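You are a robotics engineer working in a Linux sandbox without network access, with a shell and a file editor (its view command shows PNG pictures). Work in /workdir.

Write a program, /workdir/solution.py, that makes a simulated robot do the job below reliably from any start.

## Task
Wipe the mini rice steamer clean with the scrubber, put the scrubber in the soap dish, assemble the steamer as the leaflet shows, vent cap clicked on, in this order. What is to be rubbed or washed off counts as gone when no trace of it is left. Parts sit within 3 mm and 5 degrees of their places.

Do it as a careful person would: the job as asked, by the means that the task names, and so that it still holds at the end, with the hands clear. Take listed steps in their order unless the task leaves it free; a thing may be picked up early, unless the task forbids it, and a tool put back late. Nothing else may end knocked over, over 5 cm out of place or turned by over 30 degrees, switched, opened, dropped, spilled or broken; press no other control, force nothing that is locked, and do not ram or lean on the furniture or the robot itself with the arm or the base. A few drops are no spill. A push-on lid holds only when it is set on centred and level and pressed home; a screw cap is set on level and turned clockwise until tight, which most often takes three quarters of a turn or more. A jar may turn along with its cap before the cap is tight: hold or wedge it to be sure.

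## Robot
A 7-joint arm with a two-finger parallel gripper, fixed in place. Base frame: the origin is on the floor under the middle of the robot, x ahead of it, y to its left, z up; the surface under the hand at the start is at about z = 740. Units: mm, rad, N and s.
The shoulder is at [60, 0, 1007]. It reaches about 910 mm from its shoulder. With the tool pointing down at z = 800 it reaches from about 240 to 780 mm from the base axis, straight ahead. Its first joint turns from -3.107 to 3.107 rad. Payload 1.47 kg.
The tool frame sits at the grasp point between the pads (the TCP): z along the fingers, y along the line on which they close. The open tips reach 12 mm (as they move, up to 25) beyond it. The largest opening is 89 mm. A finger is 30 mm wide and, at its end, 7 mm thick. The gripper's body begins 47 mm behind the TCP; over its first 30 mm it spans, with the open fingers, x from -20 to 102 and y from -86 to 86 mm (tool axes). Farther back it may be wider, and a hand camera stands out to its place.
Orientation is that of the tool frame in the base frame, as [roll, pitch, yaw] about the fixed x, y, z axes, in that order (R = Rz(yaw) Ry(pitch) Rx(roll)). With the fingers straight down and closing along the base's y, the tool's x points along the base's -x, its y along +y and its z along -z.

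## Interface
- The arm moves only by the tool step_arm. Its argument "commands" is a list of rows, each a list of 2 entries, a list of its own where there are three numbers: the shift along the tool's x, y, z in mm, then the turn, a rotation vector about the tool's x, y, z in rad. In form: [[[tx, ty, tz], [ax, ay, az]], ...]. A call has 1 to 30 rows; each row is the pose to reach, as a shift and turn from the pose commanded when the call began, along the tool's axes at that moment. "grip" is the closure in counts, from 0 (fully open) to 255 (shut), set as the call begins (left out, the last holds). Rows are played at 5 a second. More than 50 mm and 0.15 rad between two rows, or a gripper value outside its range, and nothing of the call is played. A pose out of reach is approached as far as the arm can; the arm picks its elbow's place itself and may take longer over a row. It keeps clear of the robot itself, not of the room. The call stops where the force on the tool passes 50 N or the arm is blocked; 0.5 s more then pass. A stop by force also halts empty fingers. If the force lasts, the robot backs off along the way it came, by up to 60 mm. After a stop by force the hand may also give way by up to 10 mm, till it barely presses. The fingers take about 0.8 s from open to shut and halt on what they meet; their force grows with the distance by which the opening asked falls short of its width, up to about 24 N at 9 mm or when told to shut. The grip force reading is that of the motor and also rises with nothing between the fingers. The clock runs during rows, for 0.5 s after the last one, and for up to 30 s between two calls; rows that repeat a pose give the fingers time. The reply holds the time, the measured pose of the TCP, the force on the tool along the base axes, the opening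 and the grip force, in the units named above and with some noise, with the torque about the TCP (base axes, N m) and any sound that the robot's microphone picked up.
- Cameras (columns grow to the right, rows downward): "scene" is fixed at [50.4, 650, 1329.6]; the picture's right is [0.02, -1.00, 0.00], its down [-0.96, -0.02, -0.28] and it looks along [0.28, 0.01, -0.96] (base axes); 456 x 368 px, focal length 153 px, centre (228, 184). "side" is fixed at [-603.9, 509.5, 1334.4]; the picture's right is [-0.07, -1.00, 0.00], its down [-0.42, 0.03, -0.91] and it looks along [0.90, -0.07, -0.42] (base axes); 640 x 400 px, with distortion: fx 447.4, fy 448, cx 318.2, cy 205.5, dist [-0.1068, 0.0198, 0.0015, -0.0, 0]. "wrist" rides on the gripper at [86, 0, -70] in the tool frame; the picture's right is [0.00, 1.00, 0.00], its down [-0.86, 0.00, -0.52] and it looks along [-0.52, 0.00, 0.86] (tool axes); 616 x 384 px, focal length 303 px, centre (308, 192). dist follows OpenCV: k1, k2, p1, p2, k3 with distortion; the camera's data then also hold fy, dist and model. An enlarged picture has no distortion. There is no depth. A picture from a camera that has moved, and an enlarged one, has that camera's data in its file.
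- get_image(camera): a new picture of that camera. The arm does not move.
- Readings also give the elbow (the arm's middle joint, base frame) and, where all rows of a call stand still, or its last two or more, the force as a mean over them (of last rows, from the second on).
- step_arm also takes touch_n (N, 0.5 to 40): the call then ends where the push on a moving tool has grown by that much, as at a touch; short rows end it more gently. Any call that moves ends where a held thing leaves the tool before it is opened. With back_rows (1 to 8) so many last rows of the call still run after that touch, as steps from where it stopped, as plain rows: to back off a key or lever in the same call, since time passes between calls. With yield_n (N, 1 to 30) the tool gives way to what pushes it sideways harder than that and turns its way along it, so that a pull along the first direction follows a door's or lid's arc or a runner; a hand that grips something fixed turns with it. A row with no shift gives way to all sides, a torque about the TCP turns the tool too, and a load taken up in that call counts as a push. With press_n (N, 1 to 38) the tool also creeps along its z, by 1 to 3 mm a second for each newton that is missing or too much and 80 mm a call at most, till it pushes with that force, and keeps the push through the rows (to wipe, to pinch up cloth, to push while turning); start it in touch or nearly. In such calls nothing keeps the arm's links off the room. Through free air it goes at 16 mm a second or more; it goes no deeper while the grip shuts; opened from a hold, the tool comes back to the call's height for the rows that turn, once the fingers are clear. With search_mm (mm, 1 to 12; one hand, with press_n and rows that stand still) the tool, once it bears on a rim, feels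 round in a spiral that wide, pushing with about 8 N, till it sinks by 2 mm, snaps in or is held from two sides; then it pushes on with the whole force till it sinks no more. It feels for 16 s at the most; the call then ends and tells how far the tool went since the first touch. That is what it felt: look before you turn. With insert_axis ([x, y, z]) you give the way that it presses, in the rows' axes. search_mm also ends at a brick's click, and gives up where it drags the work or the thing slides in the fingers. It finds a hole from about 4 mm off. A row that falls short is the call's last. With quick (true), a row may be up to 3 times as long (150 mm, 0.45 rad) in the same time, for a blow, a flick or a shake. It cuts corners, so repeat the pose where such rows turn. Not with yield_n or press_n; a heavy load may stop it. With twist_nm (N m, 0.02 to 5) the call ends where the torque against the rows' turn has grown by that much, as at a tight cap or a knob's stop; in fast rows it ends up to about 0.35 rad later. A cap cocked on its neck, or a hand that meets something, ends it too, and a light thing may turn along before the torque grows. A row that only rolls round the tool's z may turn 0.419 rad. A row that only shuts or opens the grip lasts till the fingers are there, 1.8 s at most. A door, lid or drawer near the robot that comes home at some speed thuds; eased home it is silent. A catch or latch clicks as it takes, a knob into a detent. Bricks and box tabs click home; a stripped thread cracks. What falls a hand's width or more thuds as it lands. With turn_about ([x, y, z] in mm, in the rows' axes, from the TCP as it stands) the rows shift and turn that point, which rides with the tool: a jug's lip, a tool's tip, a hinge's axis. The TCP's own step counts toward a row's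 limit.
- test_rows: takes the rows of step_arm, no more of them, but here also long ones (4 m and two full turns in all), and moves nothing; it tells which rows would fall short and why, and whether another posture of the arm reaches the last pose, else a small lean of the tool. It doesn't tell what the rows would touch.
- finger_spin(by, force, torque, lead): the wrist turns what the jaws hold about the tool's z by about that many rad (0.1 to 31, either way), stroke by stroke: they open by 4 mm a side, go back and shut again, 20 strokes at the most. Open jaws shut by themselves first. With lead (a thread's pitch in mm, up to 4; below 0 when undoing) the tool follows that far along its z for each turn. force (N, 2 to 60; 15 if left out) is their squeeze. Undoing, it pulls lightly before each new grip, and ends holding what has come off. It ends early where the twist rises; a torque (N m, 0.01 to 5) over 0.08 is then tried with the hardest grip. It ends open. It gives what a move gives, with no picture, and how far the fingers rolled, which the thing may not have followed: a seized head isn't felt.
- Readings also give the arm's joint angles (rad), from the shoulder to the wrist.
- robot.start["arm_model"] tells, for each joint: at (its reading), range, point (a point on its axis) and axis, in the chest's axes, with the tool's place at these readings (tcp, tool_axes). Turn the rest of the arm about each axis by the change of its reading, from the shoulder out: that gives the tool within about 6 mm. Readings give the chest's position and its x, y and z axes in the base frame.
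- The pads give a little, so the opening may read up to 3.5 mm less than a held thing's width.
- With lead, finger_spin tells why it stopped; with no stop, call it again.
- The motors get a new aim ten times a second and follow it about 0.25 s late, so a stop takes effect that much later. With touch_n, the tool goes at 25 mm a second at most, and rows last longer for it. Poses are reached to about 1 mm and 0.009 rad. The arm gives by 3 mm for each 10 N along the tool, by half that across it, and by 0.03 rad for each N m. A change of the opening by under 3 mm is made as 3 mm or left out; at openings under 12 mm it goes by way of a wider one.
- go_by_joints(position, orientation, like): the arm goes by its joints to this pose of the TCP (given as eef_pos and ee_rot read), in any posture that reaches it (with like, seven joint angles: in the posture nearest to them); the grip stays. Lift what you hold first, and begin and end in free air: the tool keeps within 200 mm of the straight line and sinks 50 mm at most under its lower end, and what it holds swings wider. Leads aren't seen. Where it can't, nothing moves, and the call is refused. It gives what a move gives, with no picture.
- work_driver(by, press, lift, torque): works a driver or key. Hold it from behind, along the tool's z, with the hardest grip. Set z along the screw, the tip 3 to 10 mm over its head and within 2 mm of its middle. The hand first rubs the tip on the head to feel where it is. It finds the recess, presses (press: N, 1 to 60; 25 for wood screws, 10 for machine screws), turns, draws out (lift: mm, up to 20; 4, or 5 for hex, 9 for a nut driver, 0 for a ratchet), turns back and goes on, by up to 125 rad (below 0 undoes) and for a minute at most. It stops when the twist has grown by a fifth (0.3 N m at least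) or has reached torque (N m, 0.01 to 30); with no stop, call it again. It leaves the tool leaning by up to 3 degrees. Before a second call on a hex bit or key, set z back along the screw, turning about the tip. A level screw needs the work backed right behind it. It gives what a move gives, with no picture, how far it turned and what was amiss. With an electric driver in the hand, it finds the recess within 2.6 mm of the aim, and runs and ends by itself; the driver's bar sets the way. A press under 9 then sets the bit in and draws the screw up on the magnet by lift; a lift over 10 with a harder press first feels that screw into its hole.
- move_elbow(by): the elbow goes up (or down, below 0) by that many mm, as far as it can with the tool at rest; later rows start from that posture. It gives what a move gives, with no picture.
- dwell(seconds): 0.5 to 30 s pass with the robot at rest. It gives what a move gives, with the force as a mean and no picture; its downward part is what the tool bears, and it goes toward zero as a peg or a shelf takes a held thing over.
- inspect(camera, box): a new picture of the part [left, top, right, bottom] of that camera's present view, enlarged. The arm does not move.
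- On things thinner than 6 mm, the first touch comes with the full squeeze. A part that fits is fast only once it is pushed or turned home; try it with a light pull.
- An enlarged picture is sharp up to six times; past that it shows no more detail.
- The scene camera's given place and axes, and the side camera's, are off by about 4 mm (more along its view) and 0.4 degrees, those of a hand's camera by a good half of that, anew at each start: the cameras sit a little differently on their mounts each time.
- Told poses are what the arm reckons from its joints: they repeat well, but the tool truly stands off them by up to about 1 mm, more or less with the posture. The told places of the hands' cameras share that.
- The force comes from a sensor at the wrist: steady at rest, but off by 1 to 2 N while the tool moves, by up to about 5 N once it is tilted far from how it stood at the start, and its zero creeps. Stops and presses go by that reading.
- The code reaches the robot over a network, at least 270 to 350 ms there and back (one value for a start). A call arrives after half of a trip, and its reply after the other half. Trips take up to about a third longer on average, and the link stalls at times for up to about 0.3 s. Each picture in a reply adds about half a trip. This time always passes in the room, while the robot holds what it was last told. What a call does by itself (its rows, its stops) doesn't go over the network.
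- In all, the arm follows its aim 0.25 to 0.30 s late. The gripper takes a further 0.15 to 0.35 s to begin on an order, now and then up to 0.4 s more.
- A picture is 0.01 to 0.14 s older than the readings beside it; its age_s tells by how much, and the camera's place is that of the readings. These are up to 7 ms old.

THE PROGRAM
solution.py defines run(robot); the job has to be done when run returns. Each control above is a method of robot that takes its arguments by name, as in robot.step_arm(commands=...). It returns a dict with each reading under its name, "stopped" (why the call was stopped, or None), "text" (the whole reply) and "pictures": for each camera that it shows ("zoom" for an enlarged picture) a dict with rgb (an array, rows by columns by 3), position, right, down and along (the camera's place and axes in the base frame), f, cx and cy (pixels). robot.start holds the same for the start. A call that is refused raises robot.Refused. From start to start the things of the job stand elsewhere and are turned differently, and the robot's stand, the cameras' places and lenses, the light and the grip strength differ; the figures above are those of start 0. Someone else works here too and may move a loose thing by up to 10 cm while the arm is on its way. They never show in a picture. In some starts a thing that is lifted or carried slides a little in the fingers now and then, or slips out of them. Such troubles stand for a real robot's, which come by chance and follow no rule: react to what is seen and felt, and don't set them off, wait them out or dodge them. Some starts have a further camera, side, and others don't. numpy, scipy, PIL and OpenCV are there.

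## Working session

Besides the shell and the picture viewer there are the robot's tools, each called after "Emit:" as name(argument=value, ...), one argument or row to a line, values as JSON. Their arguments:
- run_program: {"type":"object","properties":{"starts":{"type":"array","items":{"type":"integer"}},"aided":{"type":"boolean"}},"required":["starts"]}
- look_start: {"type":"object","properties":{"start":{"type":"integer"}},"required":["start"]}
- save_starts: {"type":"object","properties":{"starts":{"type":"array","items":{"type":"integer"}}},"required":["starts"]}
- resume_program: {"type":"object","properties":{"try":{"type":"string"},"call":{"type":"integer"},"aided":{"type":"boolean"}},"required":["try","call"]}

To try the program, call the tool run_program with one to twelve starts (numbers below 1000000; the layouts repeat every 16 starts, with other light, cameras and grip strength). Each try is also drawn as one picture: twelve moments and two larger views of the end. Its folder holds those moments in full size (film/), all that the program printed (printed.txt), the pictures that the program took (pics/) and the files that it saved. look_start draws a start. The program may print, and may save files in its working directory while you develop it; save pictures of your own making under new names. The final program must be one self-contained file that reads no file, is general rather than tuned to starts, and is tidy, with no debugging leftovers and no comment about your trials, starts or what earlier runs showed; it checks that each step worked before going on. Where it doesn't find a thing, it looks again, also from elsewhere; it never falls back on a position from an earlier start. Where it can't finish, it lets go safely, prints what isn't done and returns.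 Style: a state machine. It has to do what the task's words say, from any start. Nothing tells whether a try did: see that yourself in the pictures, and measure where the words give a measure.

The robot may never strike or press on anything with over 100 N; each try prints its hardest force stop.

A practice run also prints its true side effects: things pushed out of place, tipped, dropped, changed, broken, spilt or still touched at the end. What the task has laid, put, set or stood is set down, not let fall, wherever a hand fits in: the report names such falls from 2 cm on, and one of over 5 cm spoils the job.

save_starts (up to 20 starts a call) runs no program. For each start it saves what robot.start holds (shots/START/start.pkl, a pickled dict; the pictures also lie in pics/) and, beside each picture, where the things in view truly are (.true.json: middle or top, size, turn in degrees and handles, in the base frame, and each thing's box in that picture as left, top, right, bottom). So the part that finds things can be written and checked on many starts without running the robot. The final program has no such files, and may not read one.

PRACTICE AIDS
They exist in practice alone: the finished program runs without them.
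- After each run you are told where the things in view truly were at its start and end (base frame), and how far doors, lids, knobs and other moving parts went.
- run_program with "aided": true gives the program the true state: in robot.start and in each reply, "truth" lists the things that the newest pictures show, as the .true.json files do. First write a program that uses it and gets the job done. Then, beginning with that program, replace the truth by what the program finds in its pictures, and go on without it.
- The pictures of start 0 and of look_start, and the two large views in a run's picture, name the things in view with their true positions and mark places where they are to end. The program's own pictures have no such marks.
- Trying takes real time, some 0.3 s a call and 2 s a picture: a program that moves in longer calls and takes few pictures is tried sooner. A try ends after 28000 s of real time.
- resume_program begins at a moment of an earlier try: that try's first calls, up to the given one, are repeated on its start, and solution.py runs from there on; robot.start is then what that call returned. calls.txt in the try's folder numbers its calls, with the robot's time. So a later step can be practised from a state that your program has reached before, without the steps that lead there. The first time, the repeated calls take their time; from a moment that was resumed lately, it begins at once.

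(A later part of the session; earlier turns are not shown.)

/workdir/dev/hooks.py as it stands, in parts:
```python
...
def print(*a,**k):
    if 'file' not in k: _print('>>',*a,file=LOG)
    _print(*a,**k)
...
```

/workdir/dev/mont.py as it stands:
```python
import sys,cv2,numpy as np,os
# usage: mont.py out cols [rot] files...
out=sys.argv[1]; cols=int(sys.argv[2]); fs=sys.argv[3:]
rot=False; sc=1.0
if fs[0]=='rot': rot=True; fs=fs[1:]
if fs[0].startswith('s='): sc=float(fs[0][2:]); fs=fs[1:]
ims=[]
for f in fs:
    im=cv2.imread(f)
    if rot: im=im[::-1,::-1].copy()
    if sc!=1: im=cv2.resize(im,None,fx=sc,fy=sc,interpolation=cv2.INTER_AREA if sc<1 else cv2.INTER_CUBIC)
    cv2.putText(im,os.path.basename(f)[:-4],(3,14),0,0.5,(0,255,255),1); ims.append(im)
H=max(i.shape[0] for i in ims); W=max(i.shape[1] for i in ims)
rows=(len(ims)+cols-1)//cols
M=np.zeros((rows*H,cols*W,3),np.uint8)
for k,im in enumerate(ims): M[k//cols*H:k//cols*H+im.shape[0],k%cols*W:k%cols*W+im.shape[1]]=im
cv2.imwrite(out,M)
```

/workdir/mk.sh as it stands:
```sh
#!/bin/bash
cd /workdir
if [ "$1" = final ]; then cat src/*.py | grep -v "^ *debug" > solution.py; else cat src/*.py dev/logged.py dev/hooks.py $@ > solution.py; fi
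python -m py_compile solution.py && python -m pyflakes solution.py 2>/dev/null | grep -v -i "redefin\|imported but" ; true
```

View /workdir/v/a.png

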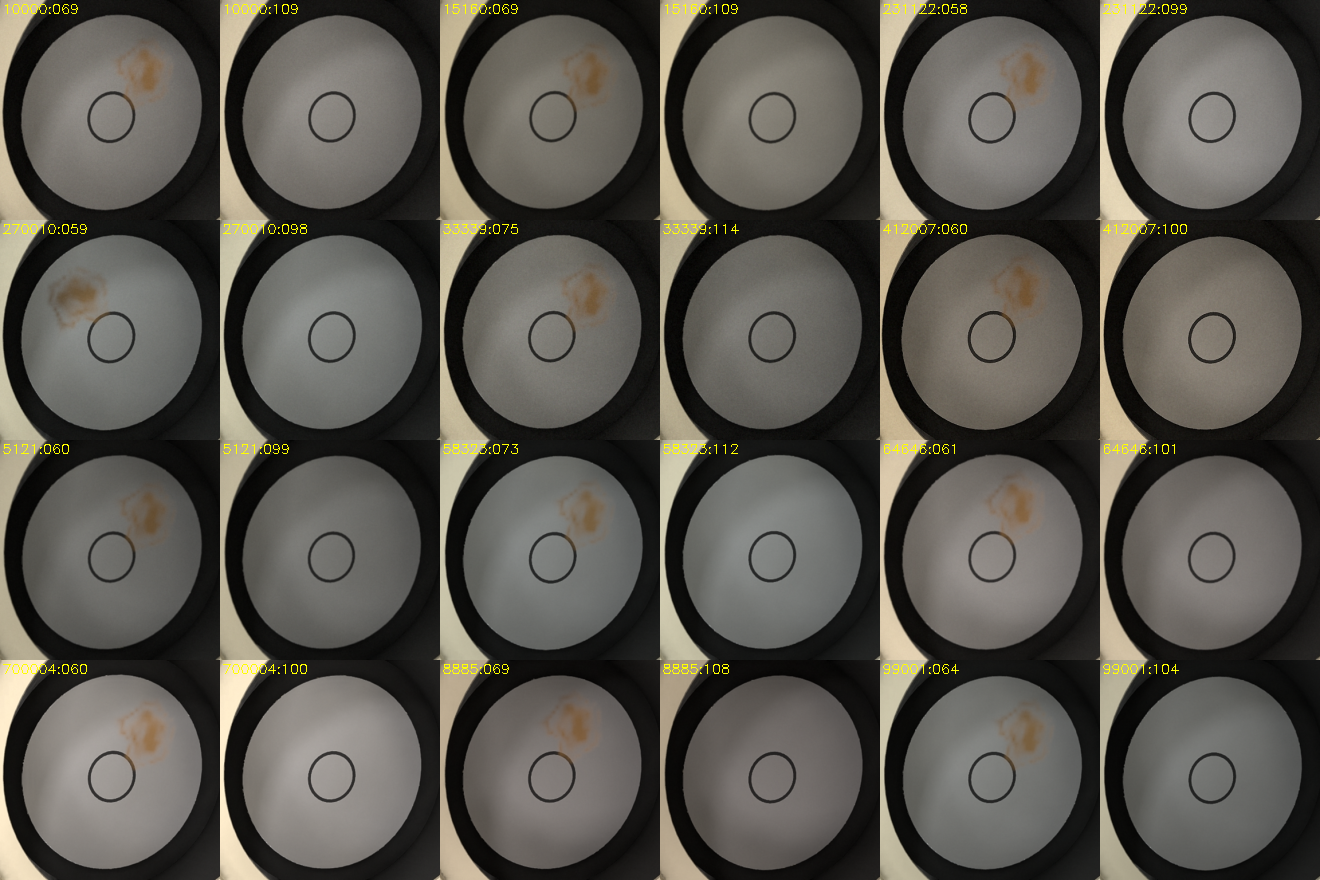

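```bash
cd /workdir; ls runs | head -12; ls runs/001*/pics | head -30; find . -iname "*leaf*" | head; sed -n 1,68p src/50_plan.py
```

```text
002_start1
003_start1
004_start1
005_start1
006_start1
007_start0
007_start2
007_start3
007_start4
007_start5
007_start6
007_start7
# ---------------------------------------------------------------------------------------
# The parts: where the pads take each one, and where it goes
# ---------------------------------------------------------------------------------------

@dataclasses.dataclass(eq=False)
class Part:
    shape: Shape
    base: Shape          # the thing that takes it
    seat: np.ndarray     # its place in that thing's frame
    entry: float         # from how high over its place it can touch something
    pinch: tuple         # the point that the pads close on, along the part's y
    width: float         # the part's width there
    depth: float         # how far the pads reach below that point
    most_pitch: float = 0.5
    rolls: tuple = (0,)  # leans of the hand about the pads' level line that the part allows
    moves: tuple = (0,)  # how far along its z the pads may be moved from that point
    spare: float = 12.0  # how much wider than the part the fingers open to let it go
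    drop: float = 0.0    # how far over its place the fingers meet something
    play: float = 3.0    # how far from its place it may end
    clicks: bool = False
    sag: float = 0.0     # by how much it may tip when it is held by its rim
    creep: float = 0.0   # how far it shifts along its y as the fingers open
    leans: bool = False  # its place leaves it room to lean along its x
    centre: float = 0.0  # the share of its base's offset from the steamer's axis that it makes up for

    @property
    def opening(self):
        return self.width + self.spare + 8

    @property
    def hover(self):
        """The height over its place at which it is clear however it hangs."""
        return self.entry + 25 + 100 * self.sag


# The pot is taken with the hand leaning, so that one finger props its wall under the flange.
PARTS = [
    Part(SCRUBBER, DISH, pose((0, 0, 4)), 10, (0, 0, 111), 23.6, 17, most_pitch=0.35, drop=2, play=9),
    Part(POT, STEAMER, pose((0, 0, PLATE_Z)), 81, (0, 68.5, 85.2), 10.5, 16, most_pitch=0, rolls=(0.4,),
         spare=18, drop=9, sag=0.3, creep=0.8),
    Part(BASKET, POT, pose((0, 0, 54.5)), 32, (0, 0, 25), 15.8, 9, centre=0.5),
    Part(RING, STEAMER, pose((0, 0, DECK_Z + 0.5)), 15, (0, 80.2, 12.5), 10.5, 4, most_pitch=0.2,
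         drop=5, sag=0.1),
    Part(LID, STEAMER, pose((0, 0, 130.5)), 13, (0, HANDLE_Y, 56.5), 13.6, 12,
         rolls=(0, 0.2, -0.2, 0.38, -0.38), sag=0.1),
    Part(VALVE, LID, pose((*SOCKET, 29.7)), 12, (0, 0, 16.5), 18.4, 8, drop=3),
    Part(CAP, LID, pose((*SOCKET, 30)), 21, (0, 0, 18), 37.8, 9, clicks=True),
    Part(CUP, STEAMER, pose((107.9, 0, 59.2)), 20, (0, 0, 38), 51.6, 9),
    Part(HOLDER, STEAMER, pose((-106.4, 0, 55.5)), 41, (-4.2, 0, 45), 59.6, 10),
    Part(PADDLE, HOLDER, pose((-4.3, 0, 4)), 51, (0, 0, 95), 17.5, 4.5, most_pitch=1.0,
         moves=(0, 48), leans=True)]


def root_of(base):
    """The thing on the table that a part's base is, or sits on."""
    return DISH if base is DISH else STEAMER


def grasp_pose(point, yaw, pitch, roll, depth, gap):
    """The tool's pose with the pads about a point, and their lowest corner depth below it."""
    side, slant = (1 if pitch >= 0 else -1), max(abs(pitch), 1e-6)
    middle = (min(depth / np.tan(slant), 30 * np.cos(slant)) - depth * np.tan(slant)) / 2
    return (tool_pose(point, yaw) @ pose(turn=(roll, 0, 0))
            @ pose((-side * middle, 0, depth), (0, pitch, 0)) @ pose((side * 15, 0, -fingertip(gap))))


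def lean_of(tool):
    return np.arccos(np.clip(-tool[2, 2], -1, 1))ls: cannot access 'runs/001*/pics': No such file or directory
```

```bash
cd /workdir; ls runs/002_start1/pics runs/003_start1/pics | head -70; ls dev; cat runs/002_start1/solution.py | tail -40
```

```text
runs/002_start1/pics:
000_scene.json
000_scene.png
000_side.json
000_side.png
000_wrist.json
000_wrist.png
002_wrist.json
002_wrist.png
003_zoom.json
003_zoom.png
004_zoom.json
004_zoom.png
005_zoom.json
005_zoom.png
006_zoom.json
006_zoom.png
008_zoom.json
008_zoom.png
009_zoom.json
009_zoom.png

runs/003_start1/pics:
000_scene.json
000_scene.png
000_side.json
000_side.png
000_wrist.json
000_wrist.png
002_wrist.json
002_wrist.png
003_zoom.json
003_zoom.png
004_zoom.json
004_zoom.png
005_zoom.json
005_zoom.png
006_zoom.json
006_zoom.png
007_zoom.json
007_zoom.png
009_zoom.json
009_zoom.png
010_zoom.json
010_zoom.png
011_zoom.json
011_zoom.png
012_zoom.json
012_zoom.png
013_zoom.json
013_zoom.png
014_zoom.json
014_zoom.png
015_zoom.json
015_zoom.png
b1.py
b2.py
b3.py
base.py
c1.py
c2.py
caltest.py
dg.py
drop.py
e1.py
e2.py
e3.py
e4.py
ed.py
final_a.py
final_b.py
flip.py
flip2.py
flip3.py
h1.py
hooks.py
job.py
k1.py
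k2.py
k3.py
k4.py
k5.py
kin.py
lg.sh
light.py
lighttest.py
logged.py
m1.py
m2.py
m3.py
m4.py
m5.py
m6.py
m7.py
meas.py
mont.py
off.py
ov.py
p1.py
p2.py
p3.py
p4.py
plates.py
q1.py
q2.py
q3.py
r1.py
r2.py
r3.py
s9.py
t1.py
vt.py
wb.py
x.py
z1.py
z2.py
z3.py
z4.py
    return np.array([[c,s,0],[s,-c,0],[0,0,-1.]])

class Arm:
    def __init__(s, robot):
        s.r=robot; s.last=robot.start; s.n=0
        s.take(robot.start)
    def take(s,rep):
        s.last=rep
        if 'eef_pos' in rep:
            s.p=np.array(rep['eef_pos'],float); s.R=Rot.from_euler('xyz',rep['ee_rot']).as_matrix()
        return rep
    def rows(s,p,R,step=45.,turn=0.14):
        d=s.R.T@(np.array(p,float)-s.p); rv=Rot.from_matrix(s.R.T@R).as_rotvec()
        n=int(max(1,np.ceil(np.linalg.norm(d)/step),np.ceil(np.linalg.norm(rv)/turn)))
        return [[(d*k/n).tolist(),(rv*k/n).tolist()] for k in range(1,n+1)]
    def move(s,p,R=None,step=45.,turn=0.14,**kw):
        R=s.R if R is None else R
        while True:
            rows=s.rows(p,R,step,turn)
            rep=s.take(s.r.step_arm(commands=rows[:30],**kw))
            if len(rows)<=30 or rep['stopped']: break
        print('move',np.round(p,1),'->',s.p,rep['stopped'],'F',rep['force'],'gap',rep['finger_gap'])
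        return rep
    def cam_to(s,pos,target,up=(0,0,1)):
        a=np.array(target,float)-pos; a/=np.linalg.norm(a)
        r=np.cross(a,up); r/=np.linalg.norm(r); d=np.cross(a,r)
        R=np.array([r,d,a]).T@CAM_R.T
        return s.move(np.array(pos)-R@CAM_T,R)
    def save(s,name,pic):
        pickle.dump(pic,open(name+'.pkl','wb')); cv2.imwrite(name+'.png',pic['rgb'][...,::-1])
def run(robot):
    a=Arm(robot)
    print(os.getcwd(), os.listdir('.'))
    rep=a.cam_to(np.array([470.,40,1130]),[800,40,870],up=(0,0,-1))
    print(rep['text']); print({k:v for k,v in rep.items() if k not in('text','pictures')}); print(rep['pictures'].keys())
    rep=robot.get_image(camera='wrist'); print(rep['text']); print(rep.keys())
    for i in range(3):
        for j in range(2):
            rep=robot.inspect(camera='wrist',box=[108+130*i,20+130*j,108+130*i+150,20+130*j+150])
    print(rep['text']); print({k:(v if k!='rgb' else v.shape) for k,v in rep['pictures']['zoom'].items()})
```

```bash
cd /workdir; rm -f v/a.png; python dev/mont.py v/a.png 3 s=0.9 runs/003_start1/pics/002_wrist.png runs/003_start1/pics/00[3-7]_zoom.png runs/003_start1/pics/009_zoom.png runs/003_start1/pics/01[0-5]_zoom.png | tail -3; python -c "
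import cv2; print(cv2.imread('v/a.png').shape)"
```

```text
(1730, 1662, 3)
```

View /workdir/v/a.png

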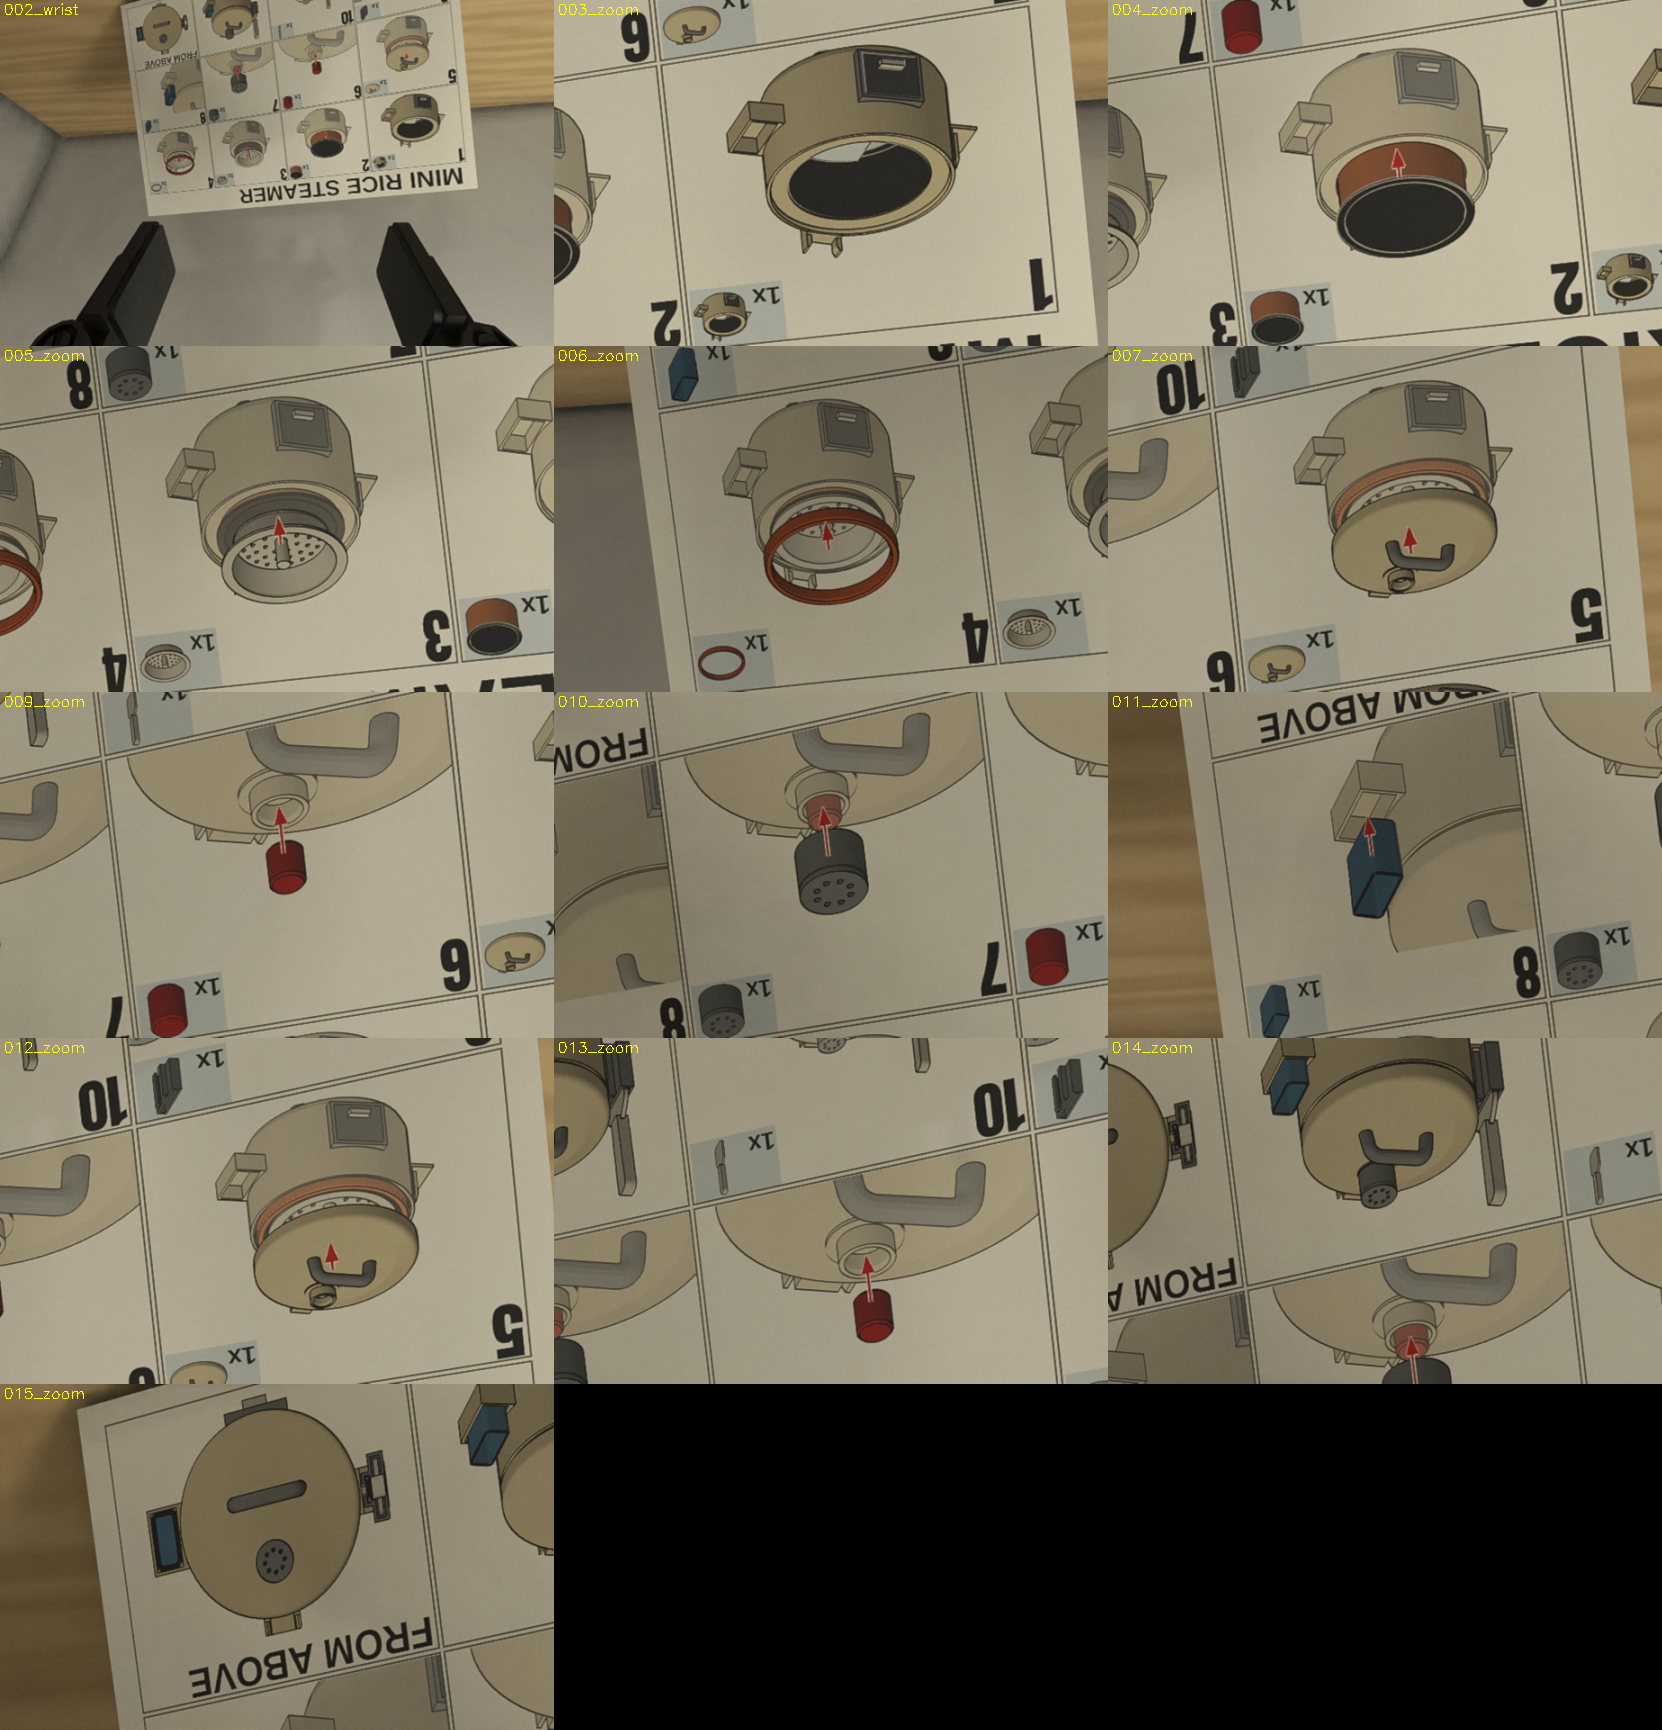

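```bash
cd /workdir; ./mk.sh final; cp solution.py dev/final_c.py; md5sum solution.py; awk 'length>110' solution.py; grep -n -i "debug\|truth\|open(\|pickle\|imwrite" solution.py; sed -n 1,40p solution.py
```

```text
b15eddd9502bd29d4129670ecef0a3cd  solution.py
"""Wipes the mini rice steamer, puts the scrubber in the soap dish and assembles the steamer.

Every thing is found by fitting its shape to pictures from the wrist's camera. Each part is
measured again before it is taken, while it is held and after it is let go, and it is lowered
by touch. The steps are the states of Job, at the end of this file.
"""

import collections
import contextlib
import dataclasses
import enum
import functools
import itertools
import re

import cv2
import numpy as np
from scipy.ndimage import median_filter
from scipy.spatial import ConvexHull
from scipy.spatial.transform import Rotation

# ---------------------------------------------------------------------------------------
# Geometry. Lengths are in mm, angles in rad, and a pose is a 4 x 4 matrix.
# ---------------------------------------------------------------------------------------

PI = np.pi
UP = np.array([0.0, 0.0, 1.0])


def wrap(angle):
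    return (angle + PI) % (2 * PI) - PI


def unit(v):
    return v / np.maximum(np.linalg.norm(v, axis=-1, keepdims=True), 1e-9)


def heading(v):
    return np.arctan2(v[1], v[0])
```

Emit:
run_program(
  starts=[540012,7213,88814,160015,23456,610001,45602,999987,3140,127013,840006,17047],
)

```text
start 540012: the program ran to its end; ended at 786 s after 425 calls; force stops 0; side effects: none; picture: runs/047_start540012/film.png
truly, at the start (base frame, mm): scrubber middle [348.0, 628.0, 809.0], turned 134.0 degrees; mini rice steamer middle [431.0, 450.0, 812.0], turned -43.0 degrees; wand dish top [275.0, 352.0, 744.0], turned -41.0 degrees; mini steamer pot middle [149.0, 499.0, 787.0], turned 134.0 degrees; steam basket middle [599.0, 60.0, 761.0], turned 141.0 degrees; sealing ring middle [639.0, 260.0, 752.0], turned 141.0 degrees; mini steamer lid middle [203.0, 687.0, 776.0], turned 72.0 degrees; steam valve middle [74.0, 623.0, 754.0], turned 134.0 degrees; drip cup middle [342.0, 249.0, 764.0], turned -97.0 degrees; paddle holder middle [20.0, 565.0, 771.0], turned 29.0 degrees; mini rice paddle middle [748.0, 173.0, 750.0], turned 90.0 degrees; vent cap middle [533.0, 169.0, 757.0], turned 141.0 degrees
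truly, at the end (base frame, mm): scrubber middle [275.0, 352.0, 809.0], turned -177.0 degrees; mini rice steamer middle [431.0, 450.0, 812.0], turned -43.0 degrees; wand dish top [275.0, 352.0, 744.0], turned -41.0 degrees; mini steamer pot middle [428.0, 453.0, 829.0], turned 63.0 degrees; steam basket middle [429.0, 453.0, 858.0], turned -172.0 degrees; sealing ring middle [428.0, 452.0, 870.0], turned -171.0 degrees; mini steamer lid middle [434.0, 456.0, 903.0], turned -42.0 degrees; steam valve middle [458.0, 482.0, 911.0], turned 93.0 degrees; drip cup middle [508.0, 380.0, 824.0], turned 137.0 degrees; paddle holder middle [350.0, 524.0, 823.0], turned -42.0 degrees; mini rice paddle middle [347.0, 526.0, 880.0], turned -42.0 degrees; vent cap middle [457.0, 482.0, 915.0], turned -171.0 degrees; soap dish middle [275.0, 352.0, 747.0], turned -41.0 degrees; dish tray middle [178.0, 605.0, 746.0], turned -46.0 degrees; leaflet middle [727.0, 624.0, 873.0], turned -62.0 degrees
The steamer is clean and assembled.

start 7213: the program ran to its end; ended at 812 s after 420 calls; force stops 0; side effects: none; picture: runs/047_start7213/film.png
truly, at the start (base frame, mm): scrubber middle [382.0, 535.0, 809.0], turned 135.0 degrees; mini rice steamer middle [463.0, 339.0, 812.0], turned -55.0 degrees; wand dish top [316.0, 214.0, 744.0], turned 156.0 degrees; mini steamer pot middle [184.0, 403.0, 787.0], turned 135.0 degrees; steam basket middle [635.0, -48.0, 761.0], turned 137.0 degrees; sealing ring middle [688.0, 149.0, 752.0], turned 137.0 degrees; mini steamer lid middle [236.0, 591.0, 776.0], turned 73.0 degrees; steam valve middle [108.0, 525.0, 754.0], turned 135.0 degrees; drip cup middle [435.0, 108.0, 764.0], turned -100.0 degrees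; paddle holder middle [55.0, 467.0, 771.0], turned 30.0 degrees; mini rice paddle middle [791.0, 54.0, 750.0], turned 86.0 degrees; vent cap middle [516.0, 12.0, 757.0], turned -50.0 degrees; soap dish middle [316.0, 214.0, 747.0], turned 156.0 degrees
truly, at the end (base frame, mm): scrubber middle [316.0, 214.0, 809.0], turned -9.0 degrees; mini rice steamer middle [463.0, 340.0, 812.0], turned -55.0 degrees; wand dish top [316.0, 214.0, 744.0], turned 156.0 degrees; mini steamer pot middle [460.0, 342.0, 829.0], turned 50.0 degrees; steam basket middle [460.0, 343.0, 858.0], turned 172.0 degrees; sealing ring middle [460.0, 342.0, 870.0], turned 173.0 degrees; mini steamer lid middle [466.0, 345.0, 903.0], turned -55.0 degrees; steam valve middle [495.0, 365.0, 911.0], turned 80.0 degrees; drip cup middle [523.0, 254.0, 824.0], turned 125.0 degrees; paddle holder middle [399.0, 429.0, 823.0], turned -55.0 degrees; mini rice paddle middle [396.0, 431.0, 880.0], turned -55.0 degrees; vent cap middle [495.0, 365.0, 915.0], turned 0.0 degrees; dish tray middle [212.0, 509.0, 746.0], turned -45.0 degrees; soap dish middle [316.0, 214.0, 747.0], turned 156.0 degrees; leaflet middle [740.0, 596.0, 873.0], turned -54.0 degrees
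The steamer is clean and assembled.

start 88814: the program ran to its end; ended at 837 s after 420 calls; force stops 0; side effects: none; picture: runs/047_start88814/film.png
truly, at the start (base frame, mm): scrubber middle [331.0, 682.0, 809.0], turned 131.0 degrees; mini rice steamer middle [388.0, 474.0, 812.0], turned -45.0 degrees; wand dish top [242.0, 351.0, 744.0], turned -121.0 degrees; mini steamer pot middle [124.0, 565.0, 787.0], turned 131.0 degrees; steam basket middle [546.0, 97.0, 761.0], turned 135.0 degrees; sealing ring middle [606.0, 293.0, 752.0], turned 135.0 degrees; mini steamer lid middle [190.0, 749.0, 776.0], turned 69.0 degrees; steam valve middle [58.0, 693.0, 754.0], turned 131.0 degrees; drip cup middle [332.0, 263.0, 764.0], turned 86.0 degrees; paddle holder middle [0.0, 639.0, 771.0], turned 26.0 degrees; mini rice paddle middle [706.0, 195.0, 750.0], turned 84.0 degrees; vent cap middle [491.0, 212.0, 757.0], turned 135.0 degrees; soap dish middle [242.0, 351.0, 747.0], turned -121.0 degrees
truly, at the end (base frame, mm): scrubber middle [241.0, 351.0, 809.0], turned -170.0 degrees; mini rice steamer middle [388.0, 474.0, 812.0], turned -45.0 degrees; wand dish top [242.0, 351.0, 744.0], turned -121.0 degrees; mini steamer pot middle [386.0, 475.0, 829.0], turned 40.0 degrees; steam basket middle [387.0, 474.0, 858.0], turned 180.0 degrees; sealing ring middle [386.0, 475.0, 870.0], turned 165.0 degrees; mini steamer lid middle [391.0, 480.0, 903.0], turned -45.0 degrees; steam valve middle [416.0, 505.0, 911.0], turned 104.0 degrees; drip cup middle [462.0, 399.0, 824.0], turned -45.0 degrees; paddle holder middle [311.0, 552.0, 823.0], turned -45.0 degrees; mini rice paddle middle [307.0, 556.0, 880.0], turned -45.0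 degrees; vent cap middle [416.0, 505.0, 916.0], turned 165.0 degrees; dish tray middle [160.0, 669.0, 746.0], turned -49.0 degrees; soap dish middle [242.0, 351.0, 747.0], turned -121.0 degrees; leaflet middle [569.0, 746.0, 873.0], turned -49.0 degrees
The steamer is clean and assembled.

start 160015: the program ran to its end; ended at 806 s after 418 calls; force stops 0; side effects: none; picture: runs/047_start160015/film.png
truly, at the start (base frame, mm): scrubber middle [382.0, 535.0, 809.0], turned 135.0 degrees; mini rice steamer middle [461.0, 350.0, 812.0], turned -43.0 degrees; wand dish top [360.0, 183.0, 744.0], turned -17.0 degrees; mini steamer pot middle [184.0, 403.0, 787.0], turned 135.0 degrees; steam basket middle [622.0, -11.0, 761.0], turned 128.0 degrees; sealing ring middle [707.0, 175.0, 752.0], turned 128.0 degrees; mini steamer lid middle [236.0, 591.0, 776.0], turned 73.0 degrees; steam valve middle [108.0, 525.0, 754.0], turned 135.0 degrees; drip cup middle [522.0, 91.0, 768.0], turned 49.0 degrees; paddle holder middle [55.0, 467.0, 771.0], turned 30.0 degrees; mini rice paddle middle [793.0, 65.0, 750.0], turned 76.0 degrees; vent cap middle [582.0, 110.0, 757.0], turned 128.0 degrees; dish tray middle [212.0, 509.0, 746.0], turned -45.0 degrees
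truly, at the end (base frame, mm): scrubber middle [360.0, 182.0, 809.0], turned 13.0 degrees; mini rice steamer middle [461.0, 350.0, 812.0], turned -43.0 degrees; wand dish top [360.0, 183.0, 744.0], turned -17.0 degrees; mini steamer pot middle [457.0, 352.0, 829.0], turned 62.0 degrees; steam basket middle [458.0, 352.0, 858.0], turned 175.0 degrees; sealing ring middle [459.0, 352.0, 870.0], turned 160.0 degrees; mini steamer lid middle [463.0, 356.0, 903.0], turned -44.0 degrees; steam valve middle [488.0, 381.0, 911.0], turned 92.0 degrees; drip cup middle [537.0, 278.0, 824.0], turned -43.0 degrees; paddle holder middle [381.0, 425.0, 823.0], turned -43.0 degrees; mini rice paddle middle [379.0, 427.0, 880.0], turned -43.0 degrees; vent cap middle [488.0, 381.0, 915.0], turned 144.0 degrees; dish tray middle [212.0, 509.0, 746.0], turned -45.0 degrees; soap dish middle [360.0, 183.0, 747.0], turned -17.0 degrees; leaflet middle [723.0, 590.0, 873.0], turned -35.0 degrees
The steamer is clean and assembled.

start 23456: the program ran to its end; ended at 908 s after 461 calls; force stops 0; side effects: none; picture: runs/047_start23456/film.png
truly, at the start (base frame, mm): scrubber middle [350.0, 709.0, 809.0], turned 135.0 degrees; mini rice steamer middle [396.0, 485.0, 812.0], turned -40.0 degrees; wand dish top [257.0, 344.0, 744.0], turned -133.0 degrees; mini steamer pot middle [151.0, 579.0, 787.0], turned 135.0 degrees; steam basket middle [561.0, 122.0, 761.0], turned 134.0 degrees; sealing ring middle [619.0, 320.0, 752.0], turned -46.0 degrees; mini steamer lid middle [205.0, 767.0, 776.0], turned 73.0 degrees; steam valve middle [76.0, 702.0, 754.0], turned 135.0 degrees; drip cup middle [332.0, 267.0, 764.0], turned -31.0 degrees; paddle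 holder middle [23.0, 644.0, 771.0], turned 30.0 degrees; mini rice paddle middle [722.0, 217.0, 750.0], turned 84.0 degrees; vent cap middle [508.0, 238.0, 757.0], turned 134.0 degrees; soap dish middle [257.0, 344.0, 747.0], turned -133.0 degrees
truly, at the end (base frame, mm): scrubber middle [257.0, 345.0, 809.0], turned -162.0 degrees; mini rice steamer middle [396.0, 485.0, 812.0], turned -40.0 degrees; wand dish top [257.0, 344.0, 744.0], turned -133.0 degrees; mini steamer pot middle [392.0, 487.0, 829.0], turned 66.0 degrees; steam basket middle [393.0, 488.0, 858.0], turned 163.0 degrees; sealing ring middle [393.0, 487.0, 870.0], turned -10.0 degrees; mini steamer lid middle [399.0, 491.0, 903.0], turned -39.0 degrees; steam valve middle [421.0, 519.0, 911.0], turned 97.0 degrees; drip cup middle [475.0, 418.0, 824.0], turned -39.0 degrees; paddle holder middle [311.0, 555.0, 823.0], turned -40.0 degrees; mini rice paddle middle [306.0, 557.0, 880.0], turned -39.0 degrees; vent cap middle [421.0, 518.0, 915.0], turned 171.0 degrees; dish tray middle [180.0, 685.0, 746.0], turned -45.0 degrees; soap dish middle [257.0, 344.0, 747.0], turned -133.0 degrees; leaflet middle [684.0, 663.0, 873.0], turned -33.0 degrees
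pick (valve): the valve is not between the fingers
pick (paddle): stopped in row 4: the held thing left the tool; the commanded pose is now the measured one
The steamer is clean and assembled.

start 610001: the program ran to its end; ended at 781 s after 411 calls; force stops 0; side effects: none; picture: runs/047_start610001/film.png
truly, at the start (base frame, mm): scrubber middle [549.0, 252.0, 809.0], turned 85.0 degrees; mini rice steamer middle [470.0, 65.0, 812.0], turned -90.0 degrees; wand dish top [277.0, 95.0, 744.0], turned 52.0 degrees; mini steamer pot middle [322.0, 321.0, 787.0], turned 85.0 degrees; steam basket middle [330.0, -294.0, 761.0], turned 90.0 degrees; sealing ring middle [511.0, -198.0, 752.0], turned 90.0 degrees; mini steamer lid middle [500.0, 401.0, 776.0], turned 23.0 degrees; steam valve middle [368.0, 457.0, 754.0], turned 85.0 degrees; drip cup middle [286.0, -38.0, 764.0], turned -147.0 degrees; paddle holder middle [289.0, 461.0, 771.0], turned -20.0 degrees; mini rice paddle middle [511.0, -338.0, 750.0], turned 39.0 degrees; vent cap middle [373.0, -174.0, 757.0], turned 90.0 degrees; soap dish middle [277.0, 95.0, 747.0], turned 52.0 degrees; dish tray middle [422.0, 367.0, 746.0], turned -95.0 degrees
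truly, at the end (base frame, mm): scrubber middle [278.0, 95.0, 809.0], turned 123.0 degrees; mini rice steamer middle [470.0, 65.0, 812.0], turned -90.0 degrees; wand dish top [277.0, 95.0, 744.0], turned 52.0 degrees; mini steamer pot middle [469.0, 68.0, 829.0], turned -21.0 degrees; steam basket middle [470.0, 69.0, 858.0], turned 150.0 degrees; sealing ring middle [469.0, 67.0, 870.0], turned 120.0 degrees; mini steamer lid middle [476.0, 67.0, 903.0], turned -91.0 degrees; steam valve middle [511.0, 66.0, 911.0], turned 60.0 degrees; drip cup middle [469.0, -39.0, 824.0], turned -90.0 degrees; paddle holder middle [470.0, 175.0, 823.0], turned -90.0 degrees; mini rice paddle middle [471.0, 180.0, 880.0], turned -90.0 degrees; vent cap middle [511.0, 67.0, 915.0], turned 135.0 degrees; dish tray middle [422.0, 367.0, 746.0], turned -95.0 degrees; soap dish middle [277.0, 95.0, 747.0], turned 52.0 degrees; leaflet middle [773.0, 1.0, 873.0], turned -83.0 degrees
The steamer is clean and assembled.

start 45602: the program ran to its end; ended at 826 s after 422 calls; force stops 0; side effects: none; picture: runs/047_start45602/film.png
truly, at the start (base frame, mm): scrubber middle [598.0, 208.0, 809.0], turned 90.0 degrees; mini rice steamer middle [522.0, 12.0, 812.0], turned -97.0 degrees; wand dish top [335.0, 10.0, 744.0], turned -90.0 degrees; mini steamer pot middle [365.0, 255.0, 787.0], turned 90.0 degrees; steam basket middle [374.0, -355.0, 761.0], turned 90.0 degrees; sealing ring middle [555.0, -260.0, 752.0], turned 90.0 degrees; mini steamer lid middle [535.0, 351.0, 776.0], turned 28.0 degrees; steam valve middle [398.0, 395.0, 754.0], turned 90.0 degrees; drip cup middle [328.0, -125.0, 764.0], turned 18.0 degrees; paddle holder middle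 [319.0, 392.0, 771.0], turned -15.0 degrees; mini rice paddle middle [554.0, -400.0, 750.0], turned 39.0 degrees; vent cap middle [417.0, -235.0, 757.0], turned 90.0 degrees; soap dish middle [335.0, 10.0, 747.0], turned -90.0 degrees
truly, at the end (base frame, mm): scrubber middle [335.0, 10.0, 809.0], turned -45.0 degrees; mini rice steamer middle [522.0, 12.0, 812.0], turned -97.0 degrees; wand dish top [335.0, 10.0, 744.0], turned -90.0 degrees; mini steamer pot middle [522.0, 16.0, 829.0], turned -7.0 degrees; steam basket middle [523.0, 15.0, 858.0], turned 143.0 degrees; sealing ring middle [522.0, 16.0, 870.0], turned 128.0 degrees; mini steamer lid middle [529.0, 14.0, 903.0], turned -97.0 degrees; steam valve middle [565.0, 9.0, 911.0], turned 38.0 degrees; drip cup middle [510.0, -92.0, 824.0], turned -96.0 degrees; paddle holder middle [534.0, 121.0, 823.0], turned -96.0 degrees; mini rice paddle middle [534.0, 125.0, 880.0], turned -95.0 degrees; vent cap middle [563.0, 9.0, 915.0], turned 128.0 degrees; dish tray middle [460.0, 310.0, 746.0], turned -90.0 degrees; leaflet middle [838.0, 123.0, 873.0], turned -75.0 degrees; soap dish middle [335.0, 10.0, 747.0], turned -90.0 degrees
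The steamer is clean and assembled.

start 999987: the program ran to its end; ended at 849 s after 437 calls; force stops 0; side effects: none; picture: runs/047_start999987/film.png
truly, at the start (base frame, mm): scrubber middle [369.0, 650.0, 809.0], turned 137.0 degrees; mini rice steamer middle [424.0, 438.0, 812.0], turned -45.0 degrees; wand dish top [304.0, 305.0, 744.0], turned 162.0 degrees; mini steamer pot middle [176.0, 511.0, 787.0], turned 137.0 degrees; steam basket middle [580.0, 64.0, 761.0], turned 133.0 degrees; sealing ring middle [649.0, 257.0, 752.0], turned 133.0 degrees; mini steamer lid middle [221.0, 701.0, 776.0], turned 75.0 degrees; steam valve middle [96.0, 630.0, 754.0], turned 137.0 degrees; drip cup middle [400.0, 228.0, 764.0], turned -140.0 degrees; paddle holder middle [45.0, 570.0, 771.0], turned 32.0 degrees; mini rice paddle middle [743.0, 153.0, 750.0], turned 81.0 degrees; vent cap middle [481.0, 131.0, 757.0], turned -14.0 degrees; soap dish middle [304.0, 305.0, 747.0], turned 162.0 degrees
truly, at the end (base frame, mm): scrubber middle [305.0, 307.0, 809.0], turned -139.0 degrees; mini rice steamer middle [424.0, 438.0, 812.0], turned -45.0 degrees; wand dish top [305.0, 305.0, 744.0], turned 162.0 degrees; mini steamer pot middle [421.0, 441.0, 829.0], turned 63.0 degrees; steam basket middle [421.0, 441.0, 858.0], turned 165.0 degrees; sealing ring middle [421.0, 440.0, 870.0], turned 165.0 degrees; mini steamer lid middle [427.0, 445.0, 903.0], turned -45.0 degrees; steam valve middle [451.0, 470.0, 911.0], turned 90.0 degrees; drip cup middle [497.0, 364.0, 824.0], turned 135.0 degrees; paddle holder middle [346.0, 516.0, 823.0], turned -45.0 degrees; mini rice paddle middle [342.0, 519.0, 880.0], turned -45.0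 degrees; vent cap middle [452.0, 470.0, 916.0], turned 32.0 degrees; dish tray middle [200.0, 618.0, 746.0], turned -43.0 degrees; soap dish middle [305.0, 305.0, 747.0], turned 162.0 degrees; leaflet middle [677.0, 740.0, 873.0], turned -43.0 degrees
pick (basket): the basket is no longer where it was
The steamer is clean and assembled.

start 3140: the program ran to its end; ended at 786 s after 420 calls; force stops 0; side effects: none; picture: runs/047_start3140/film.png
truly, at the start (base frame, mm): scrubber middle [338.0, 627.0, 809.0], turned 131.0 degrees; mini rice steamer middle [419.0, 446.0, 812.0], turned -46.0 degrees; wand dish top [342.0, 274.0, 744.0], turned 156.0 degrees; mini steamer pot middle [131.0, 510.0, 787.0], turned 131.0 degrees; steam basket middle [571.0, 83.0, 761.0], turned 135.0 degrees; sealing ring middle [631.0, 278.0, 752.0], turned 135.0 degrees; mini steamer lid middle [196.0, 694.0, 776.0], turned 69.0 degrees; steam valve middle [64.0, 638.0, 754.0], turned 131.0 degrees; drip cup middle [448.0, 158.0, 768.0], turned 35.0 degrees; paddle holder middle [7.0, 583.0, 771.0], turned 26.0 degrees; mini rice paddle middle [730.0, 179.0, 750.0], turned 83.0 degrees; vent cap middle [516.0, 198.0, 757.0], turned 135.0 degrees; soap dish middle [342.0, 274.0, 747.0], turned 156.0 degrees
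truly, at the end (base frame, mm): scrubber middle [342.0, 274.0, 809.0], turned 32.0 degrees; mini rice steamer middle [419.0, 446.0, 812.0], turned -46.0 degrees; wand dish top [342.0, 274.0, 744.0], turned 156.0 degrees; mini steamer pot middle [416.0, 448.0, 829.0], turned 56.0 degrees; steam basket middle [417.0, 448.0, 858.0], turned 165.0 degrees; sealing ring middle [417.0, 448.0, 870.0], turned 165.0 degrees; mini steamer lid middle [422.0, 452.0, 903.0], turned -46.0 degrees; steam valve middle [447.0, 477.0, 911.0], turned 90.0 degrees; drip cup middle [492.0, 370.0, 824.0], turned -46.0 degrees; paddle holder middle [343.0, 525.0, 823.0], turned -47.0 degrees; mini rice paddle middle [340.0, 528.0, 880.0], turned -46.0 degrees; vent cap middle [447.0, 476.0, 915.0], turned 165.0 degrees; dish tray middle [167.0, 614.0, 746.0], turned -49.0 degrees; soap dish middle [342.0, 274.0, 747.0], turned 156.0 degrees
The steamer is clean and assembled.

start 127013: the program ran to its end; ended at 783 s after 405 calls; force stops 0; side effects: none; picture: runs/047_start127013/film.png
truly, at the start (base frame, mm): scrubber middle [541.0, 105.0, 809.0], turned 91.0 degrees; mini rice steamer middle [451.0, -85.0, 812.0], turned -92.0 degrees; wand dish top [276.0, -47.0, 744.0], turned -76.0 degrees; mini steamer pot middle [307.0, 149.0, 787.0], turned 91.0 degrees; steam basket middle [327.0, -447.0, 761.0], turned 87.0 degrees; sealing ring middle [513.0, -363.0, 752.0], turned 87.0 degrees; mini steamer lid middle [476.0, 248.0, 776.0], turned 29.0 degrees; steam valve middle [338.0, 290.0, 754.0], turned 91.0 degrees; drip cup middle [296.0, -197.0, 764.0], turned 99.0 degrees; paddle holder middle [260.0, 285.0, 771.0], turned -14.0 degrees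; mini rice paddle middle [505.0, -503.0, 750.0], turned 36.0 degrees; vent cap middle [350.0, -333.0, 757.0], turned -126.0 degrees; dish tray middle [401.0, 206.0, 746.0], turned -89.0 degrees
truly, at the end (base frame, mm): scrubber middle [276.0, -47.0, 809.0], turned -61.0 degrees; mini rice steamer middle [451.0, -85.0, 812.0], turned -92.0 degrees; wand dish top [276.0, -47.0, 744.0], turned -76.0 degrees; mini steamer pot middle [451.0, -82.0, 829.0], turned 14.0 degrees; steam basket middle [452.0, -81.0, 858.0], turned 127.0 degrees; sealing ring middle [450.0, -82.0, 870.0], turned 101.0 degrees; mini steamer lid middle [457.0, -83.0, 903.0], turned -92.0 degrees; steam valve middle [492.0, -84.0, 911.0], turned 29.0 degrees; drip cup middle [448.0, -190.0, 824.0], turned 89.0 degrees; paddle holder middle [454.0, 25.0, 823.0], turned -93.0 degrees; mini rice paddle middle [454.0, 29.0, 880.0], turned -92.0 degrees; vent cap middle [492.0, -84.0, 915.0], turned -97.0 degrees; dish tray middle [401.0, 206.0, 746.0], turned -89.0 degrees; soap dish middle [276.0, -47.0, 747.0], turned -76.0 degrees; leaflet middle [774.0, -76.0, 873.0], turned -91.0 degrees
The steamer is clean and assembled.

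start 840006: the program ran to its end; ended at 835 s after 441 calls; force stops 0; side effects: none; picture: runs/047_start840006/film.png
truly, at the start (base frame, mm): scrubber middle [546.0, 150.0, 809.0], turned 88.0 degrees; mini rice steamer middle [472.0, -35.0, 812.0], turned -87.0 degrees; wand dish top [280.0, -13.0, 744.0], turned -15.0 degrees; mini steamer pot middle [315.0, 207.0, 787.0], turned 88.0 degrees; steam basket middle [330.0, -398.0, 761.0], turned 85.0 degrees; sealing ring middle [519.0, -319.0, 752.0], turned 85.0 degrees; mini steamer lid middle [489.0, 296.0, 776.0], turned 26.0 degrees; steam valve middle [354.0, 345.0, 754.0], turned 88.0 degrees; drip cup middle [322.0, -233.0, 768.0], turned 52.0 degrees; paddle holder middle [275.0, 345.0, 771.0], turned -17.0 degrees; mini rice paddle middle [507.0, -459.0, 750.0], turned 33.0 degrees; vent cap middle [383.0, -283.0, 757.0], turned 85.0 degrees
truly, at the end (base frame, mm): scrubber middle [280.0, -12.0, 809.0], turned 136.0 degrees; mini rice steamer middle [472.0, -35.0, 812.0], turned -87.0 degrees; wand dish top [280.0, -13.0, 744.0], turned -15.0 degrees; mini steamer pot middle [470.0, -31.0, 829.0], turned 2.0 degrees; steam basket middle [472.0, -30.0, 858.0], turned 145.0 degrees; sealing ring middle [472.0, -33.0, 870.0], turned 118.0 degrees; mini steamer lid middle [478.0, -33.0, 903.0], turned -88.0 degrees; steam valve middle [513.0, -31.0, 911.0], turned 47.0 degrees; drip cup middle [477.0, -139.0, 824.0], turned 93.0 degrees; paddle holder middle [466.0, 75.0, 823.0], turned -88.0 degrees; mini rice paddle middle [466.0, 80.0, 880.0], turned -88.0 degrees; vent cap middle [513.0, -31.0, 915.0], turned 118.0 degrees; dish tray middle [413.0, 258.0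, 746.0], turned -92.0 degrees; soap dish middle [280.0, -13.0, 747.0], turned -15.0 degrees; leaflet middle [779.0, -21.0, 873.0], turned -79.0 degrees
place (scrubber): it has slid too far
The steamer is clean and assembled.

start 17047: the program ran to its end; ended at 830 s after 354 calls; force stops 0; side effects: none; picture: runs/047_start17047/film.png
truly, at the start (base frame, mm): scrubber middle [637.0, 195.0, 809.0], turned 88.0 degrees; mini rice steamer middle [514.0, 14.0, 812.0], turned -87.0 degrees; wand dish top [347.0, 52.0, 744.0], turned -94.0 degrees; mini steamer pot middle [406.0, 251.0, 787.0], turned 88.0 degrees; steam basket middle [367.0, -349.0, 761.0], turned 90.0 degrees; sealing ring middle [548.0, -254.0, 752.0], turned 90.0 degrees; mini steamer lid middle [579.0, 341.0, 776.0], turned 26.0 degrees; steam valve middle [444.0, 390.0, 754.0], turned 88.0 degrees; drip cup middle [352.0, -121.0, 764.0], turned 137.0 degrees; paddle holder middle [365.0, 389.0, 771.0], turned -17.0 degrees; mini rice paddle middle [548.0, -394.0, 750.0], turned 39.0 degrees; vent cap middle [395.0, -235.0, 757.0], turned 7.0 degrees; soap dish middle [347.0, 52.0, 747.0], turned -94.0 degrees
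truly, at the end (base frame, mm): scrubber middle [347.0, 52.0, 809.0], turned 130.0 degrees; mini rice steamer middle [514.0, 14.0, 812.0], turned -87.0 degrees; wand dish top [347.0, 52.0, 744.0], turned -94.0 degrees; mini steamer pot middle [513.0, 17.0, 829.0], turned 3.0 degrees; steam basket middle [515.0, 18.0, 858.0], turned 138.0 degrees; sealing ring middle [513.0, 16.0, 870.0], turned 108.0 degrees; mini steamer lid middle [518.0, 17.0, 903.0], turned -87.0 degrees; steam valve middle [553.0, 18.0, 911.0], turned 48.0 degrees; drip cup middle [434.0, -115.0, 764.0], turned 137.0 degrees; paddle holder middle [365.0, 389.0, 771.0], turned -17.0 degrees; mini rice paddle middle [548.0, -394.0, 750.0], turned 39.0 degrees; vent cap middle [553.0, 18.0, 915.0], turned 25.0 degrees; soap dish middle [347.0, 52.0, 747.0], turned -94.0 degrees; dish tray middle [465.0, -294.0, 746.0], turned -90.0 degrees
pick (drip cup): the drip cup is no longer where it was
pick (drip cup): the drip cup cannot be taken where it is
pick (drip cup): the drip cup cannot be taken where it is
pick (drip cup): the drip cup cannot be taken where it is
pick (drip cup): the drip cup cannot be taken where it is
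pick (drip cup): the drip cup cannot be taken where it is
pick (drip cup): the drip cup cannot be taken where it is
pick (drip cup): the drip cup cannot be taken where it is
pick (drip cup): the drip cup cannot be taken where it is
pick (drip cup): the drip cup cannot be taken where it is
pick (drip cup): the drip cup cannot be taken where it is
pick (drip cup): the drip cup cannot be taken where it is
pick (drip cup): the drip cup cannot be taken where it is
pick (drip cup): the drip cup cannot be taken where it is
pick (drip cup): the drip cup cannot be taken where it is
pick (drip cup): the drip cup cannot be taken where it is
pick (drip cup): the drip cup cannot be taken where it is
Not done: placing the drip cup, placing the paddle holder, placing the paddle
```

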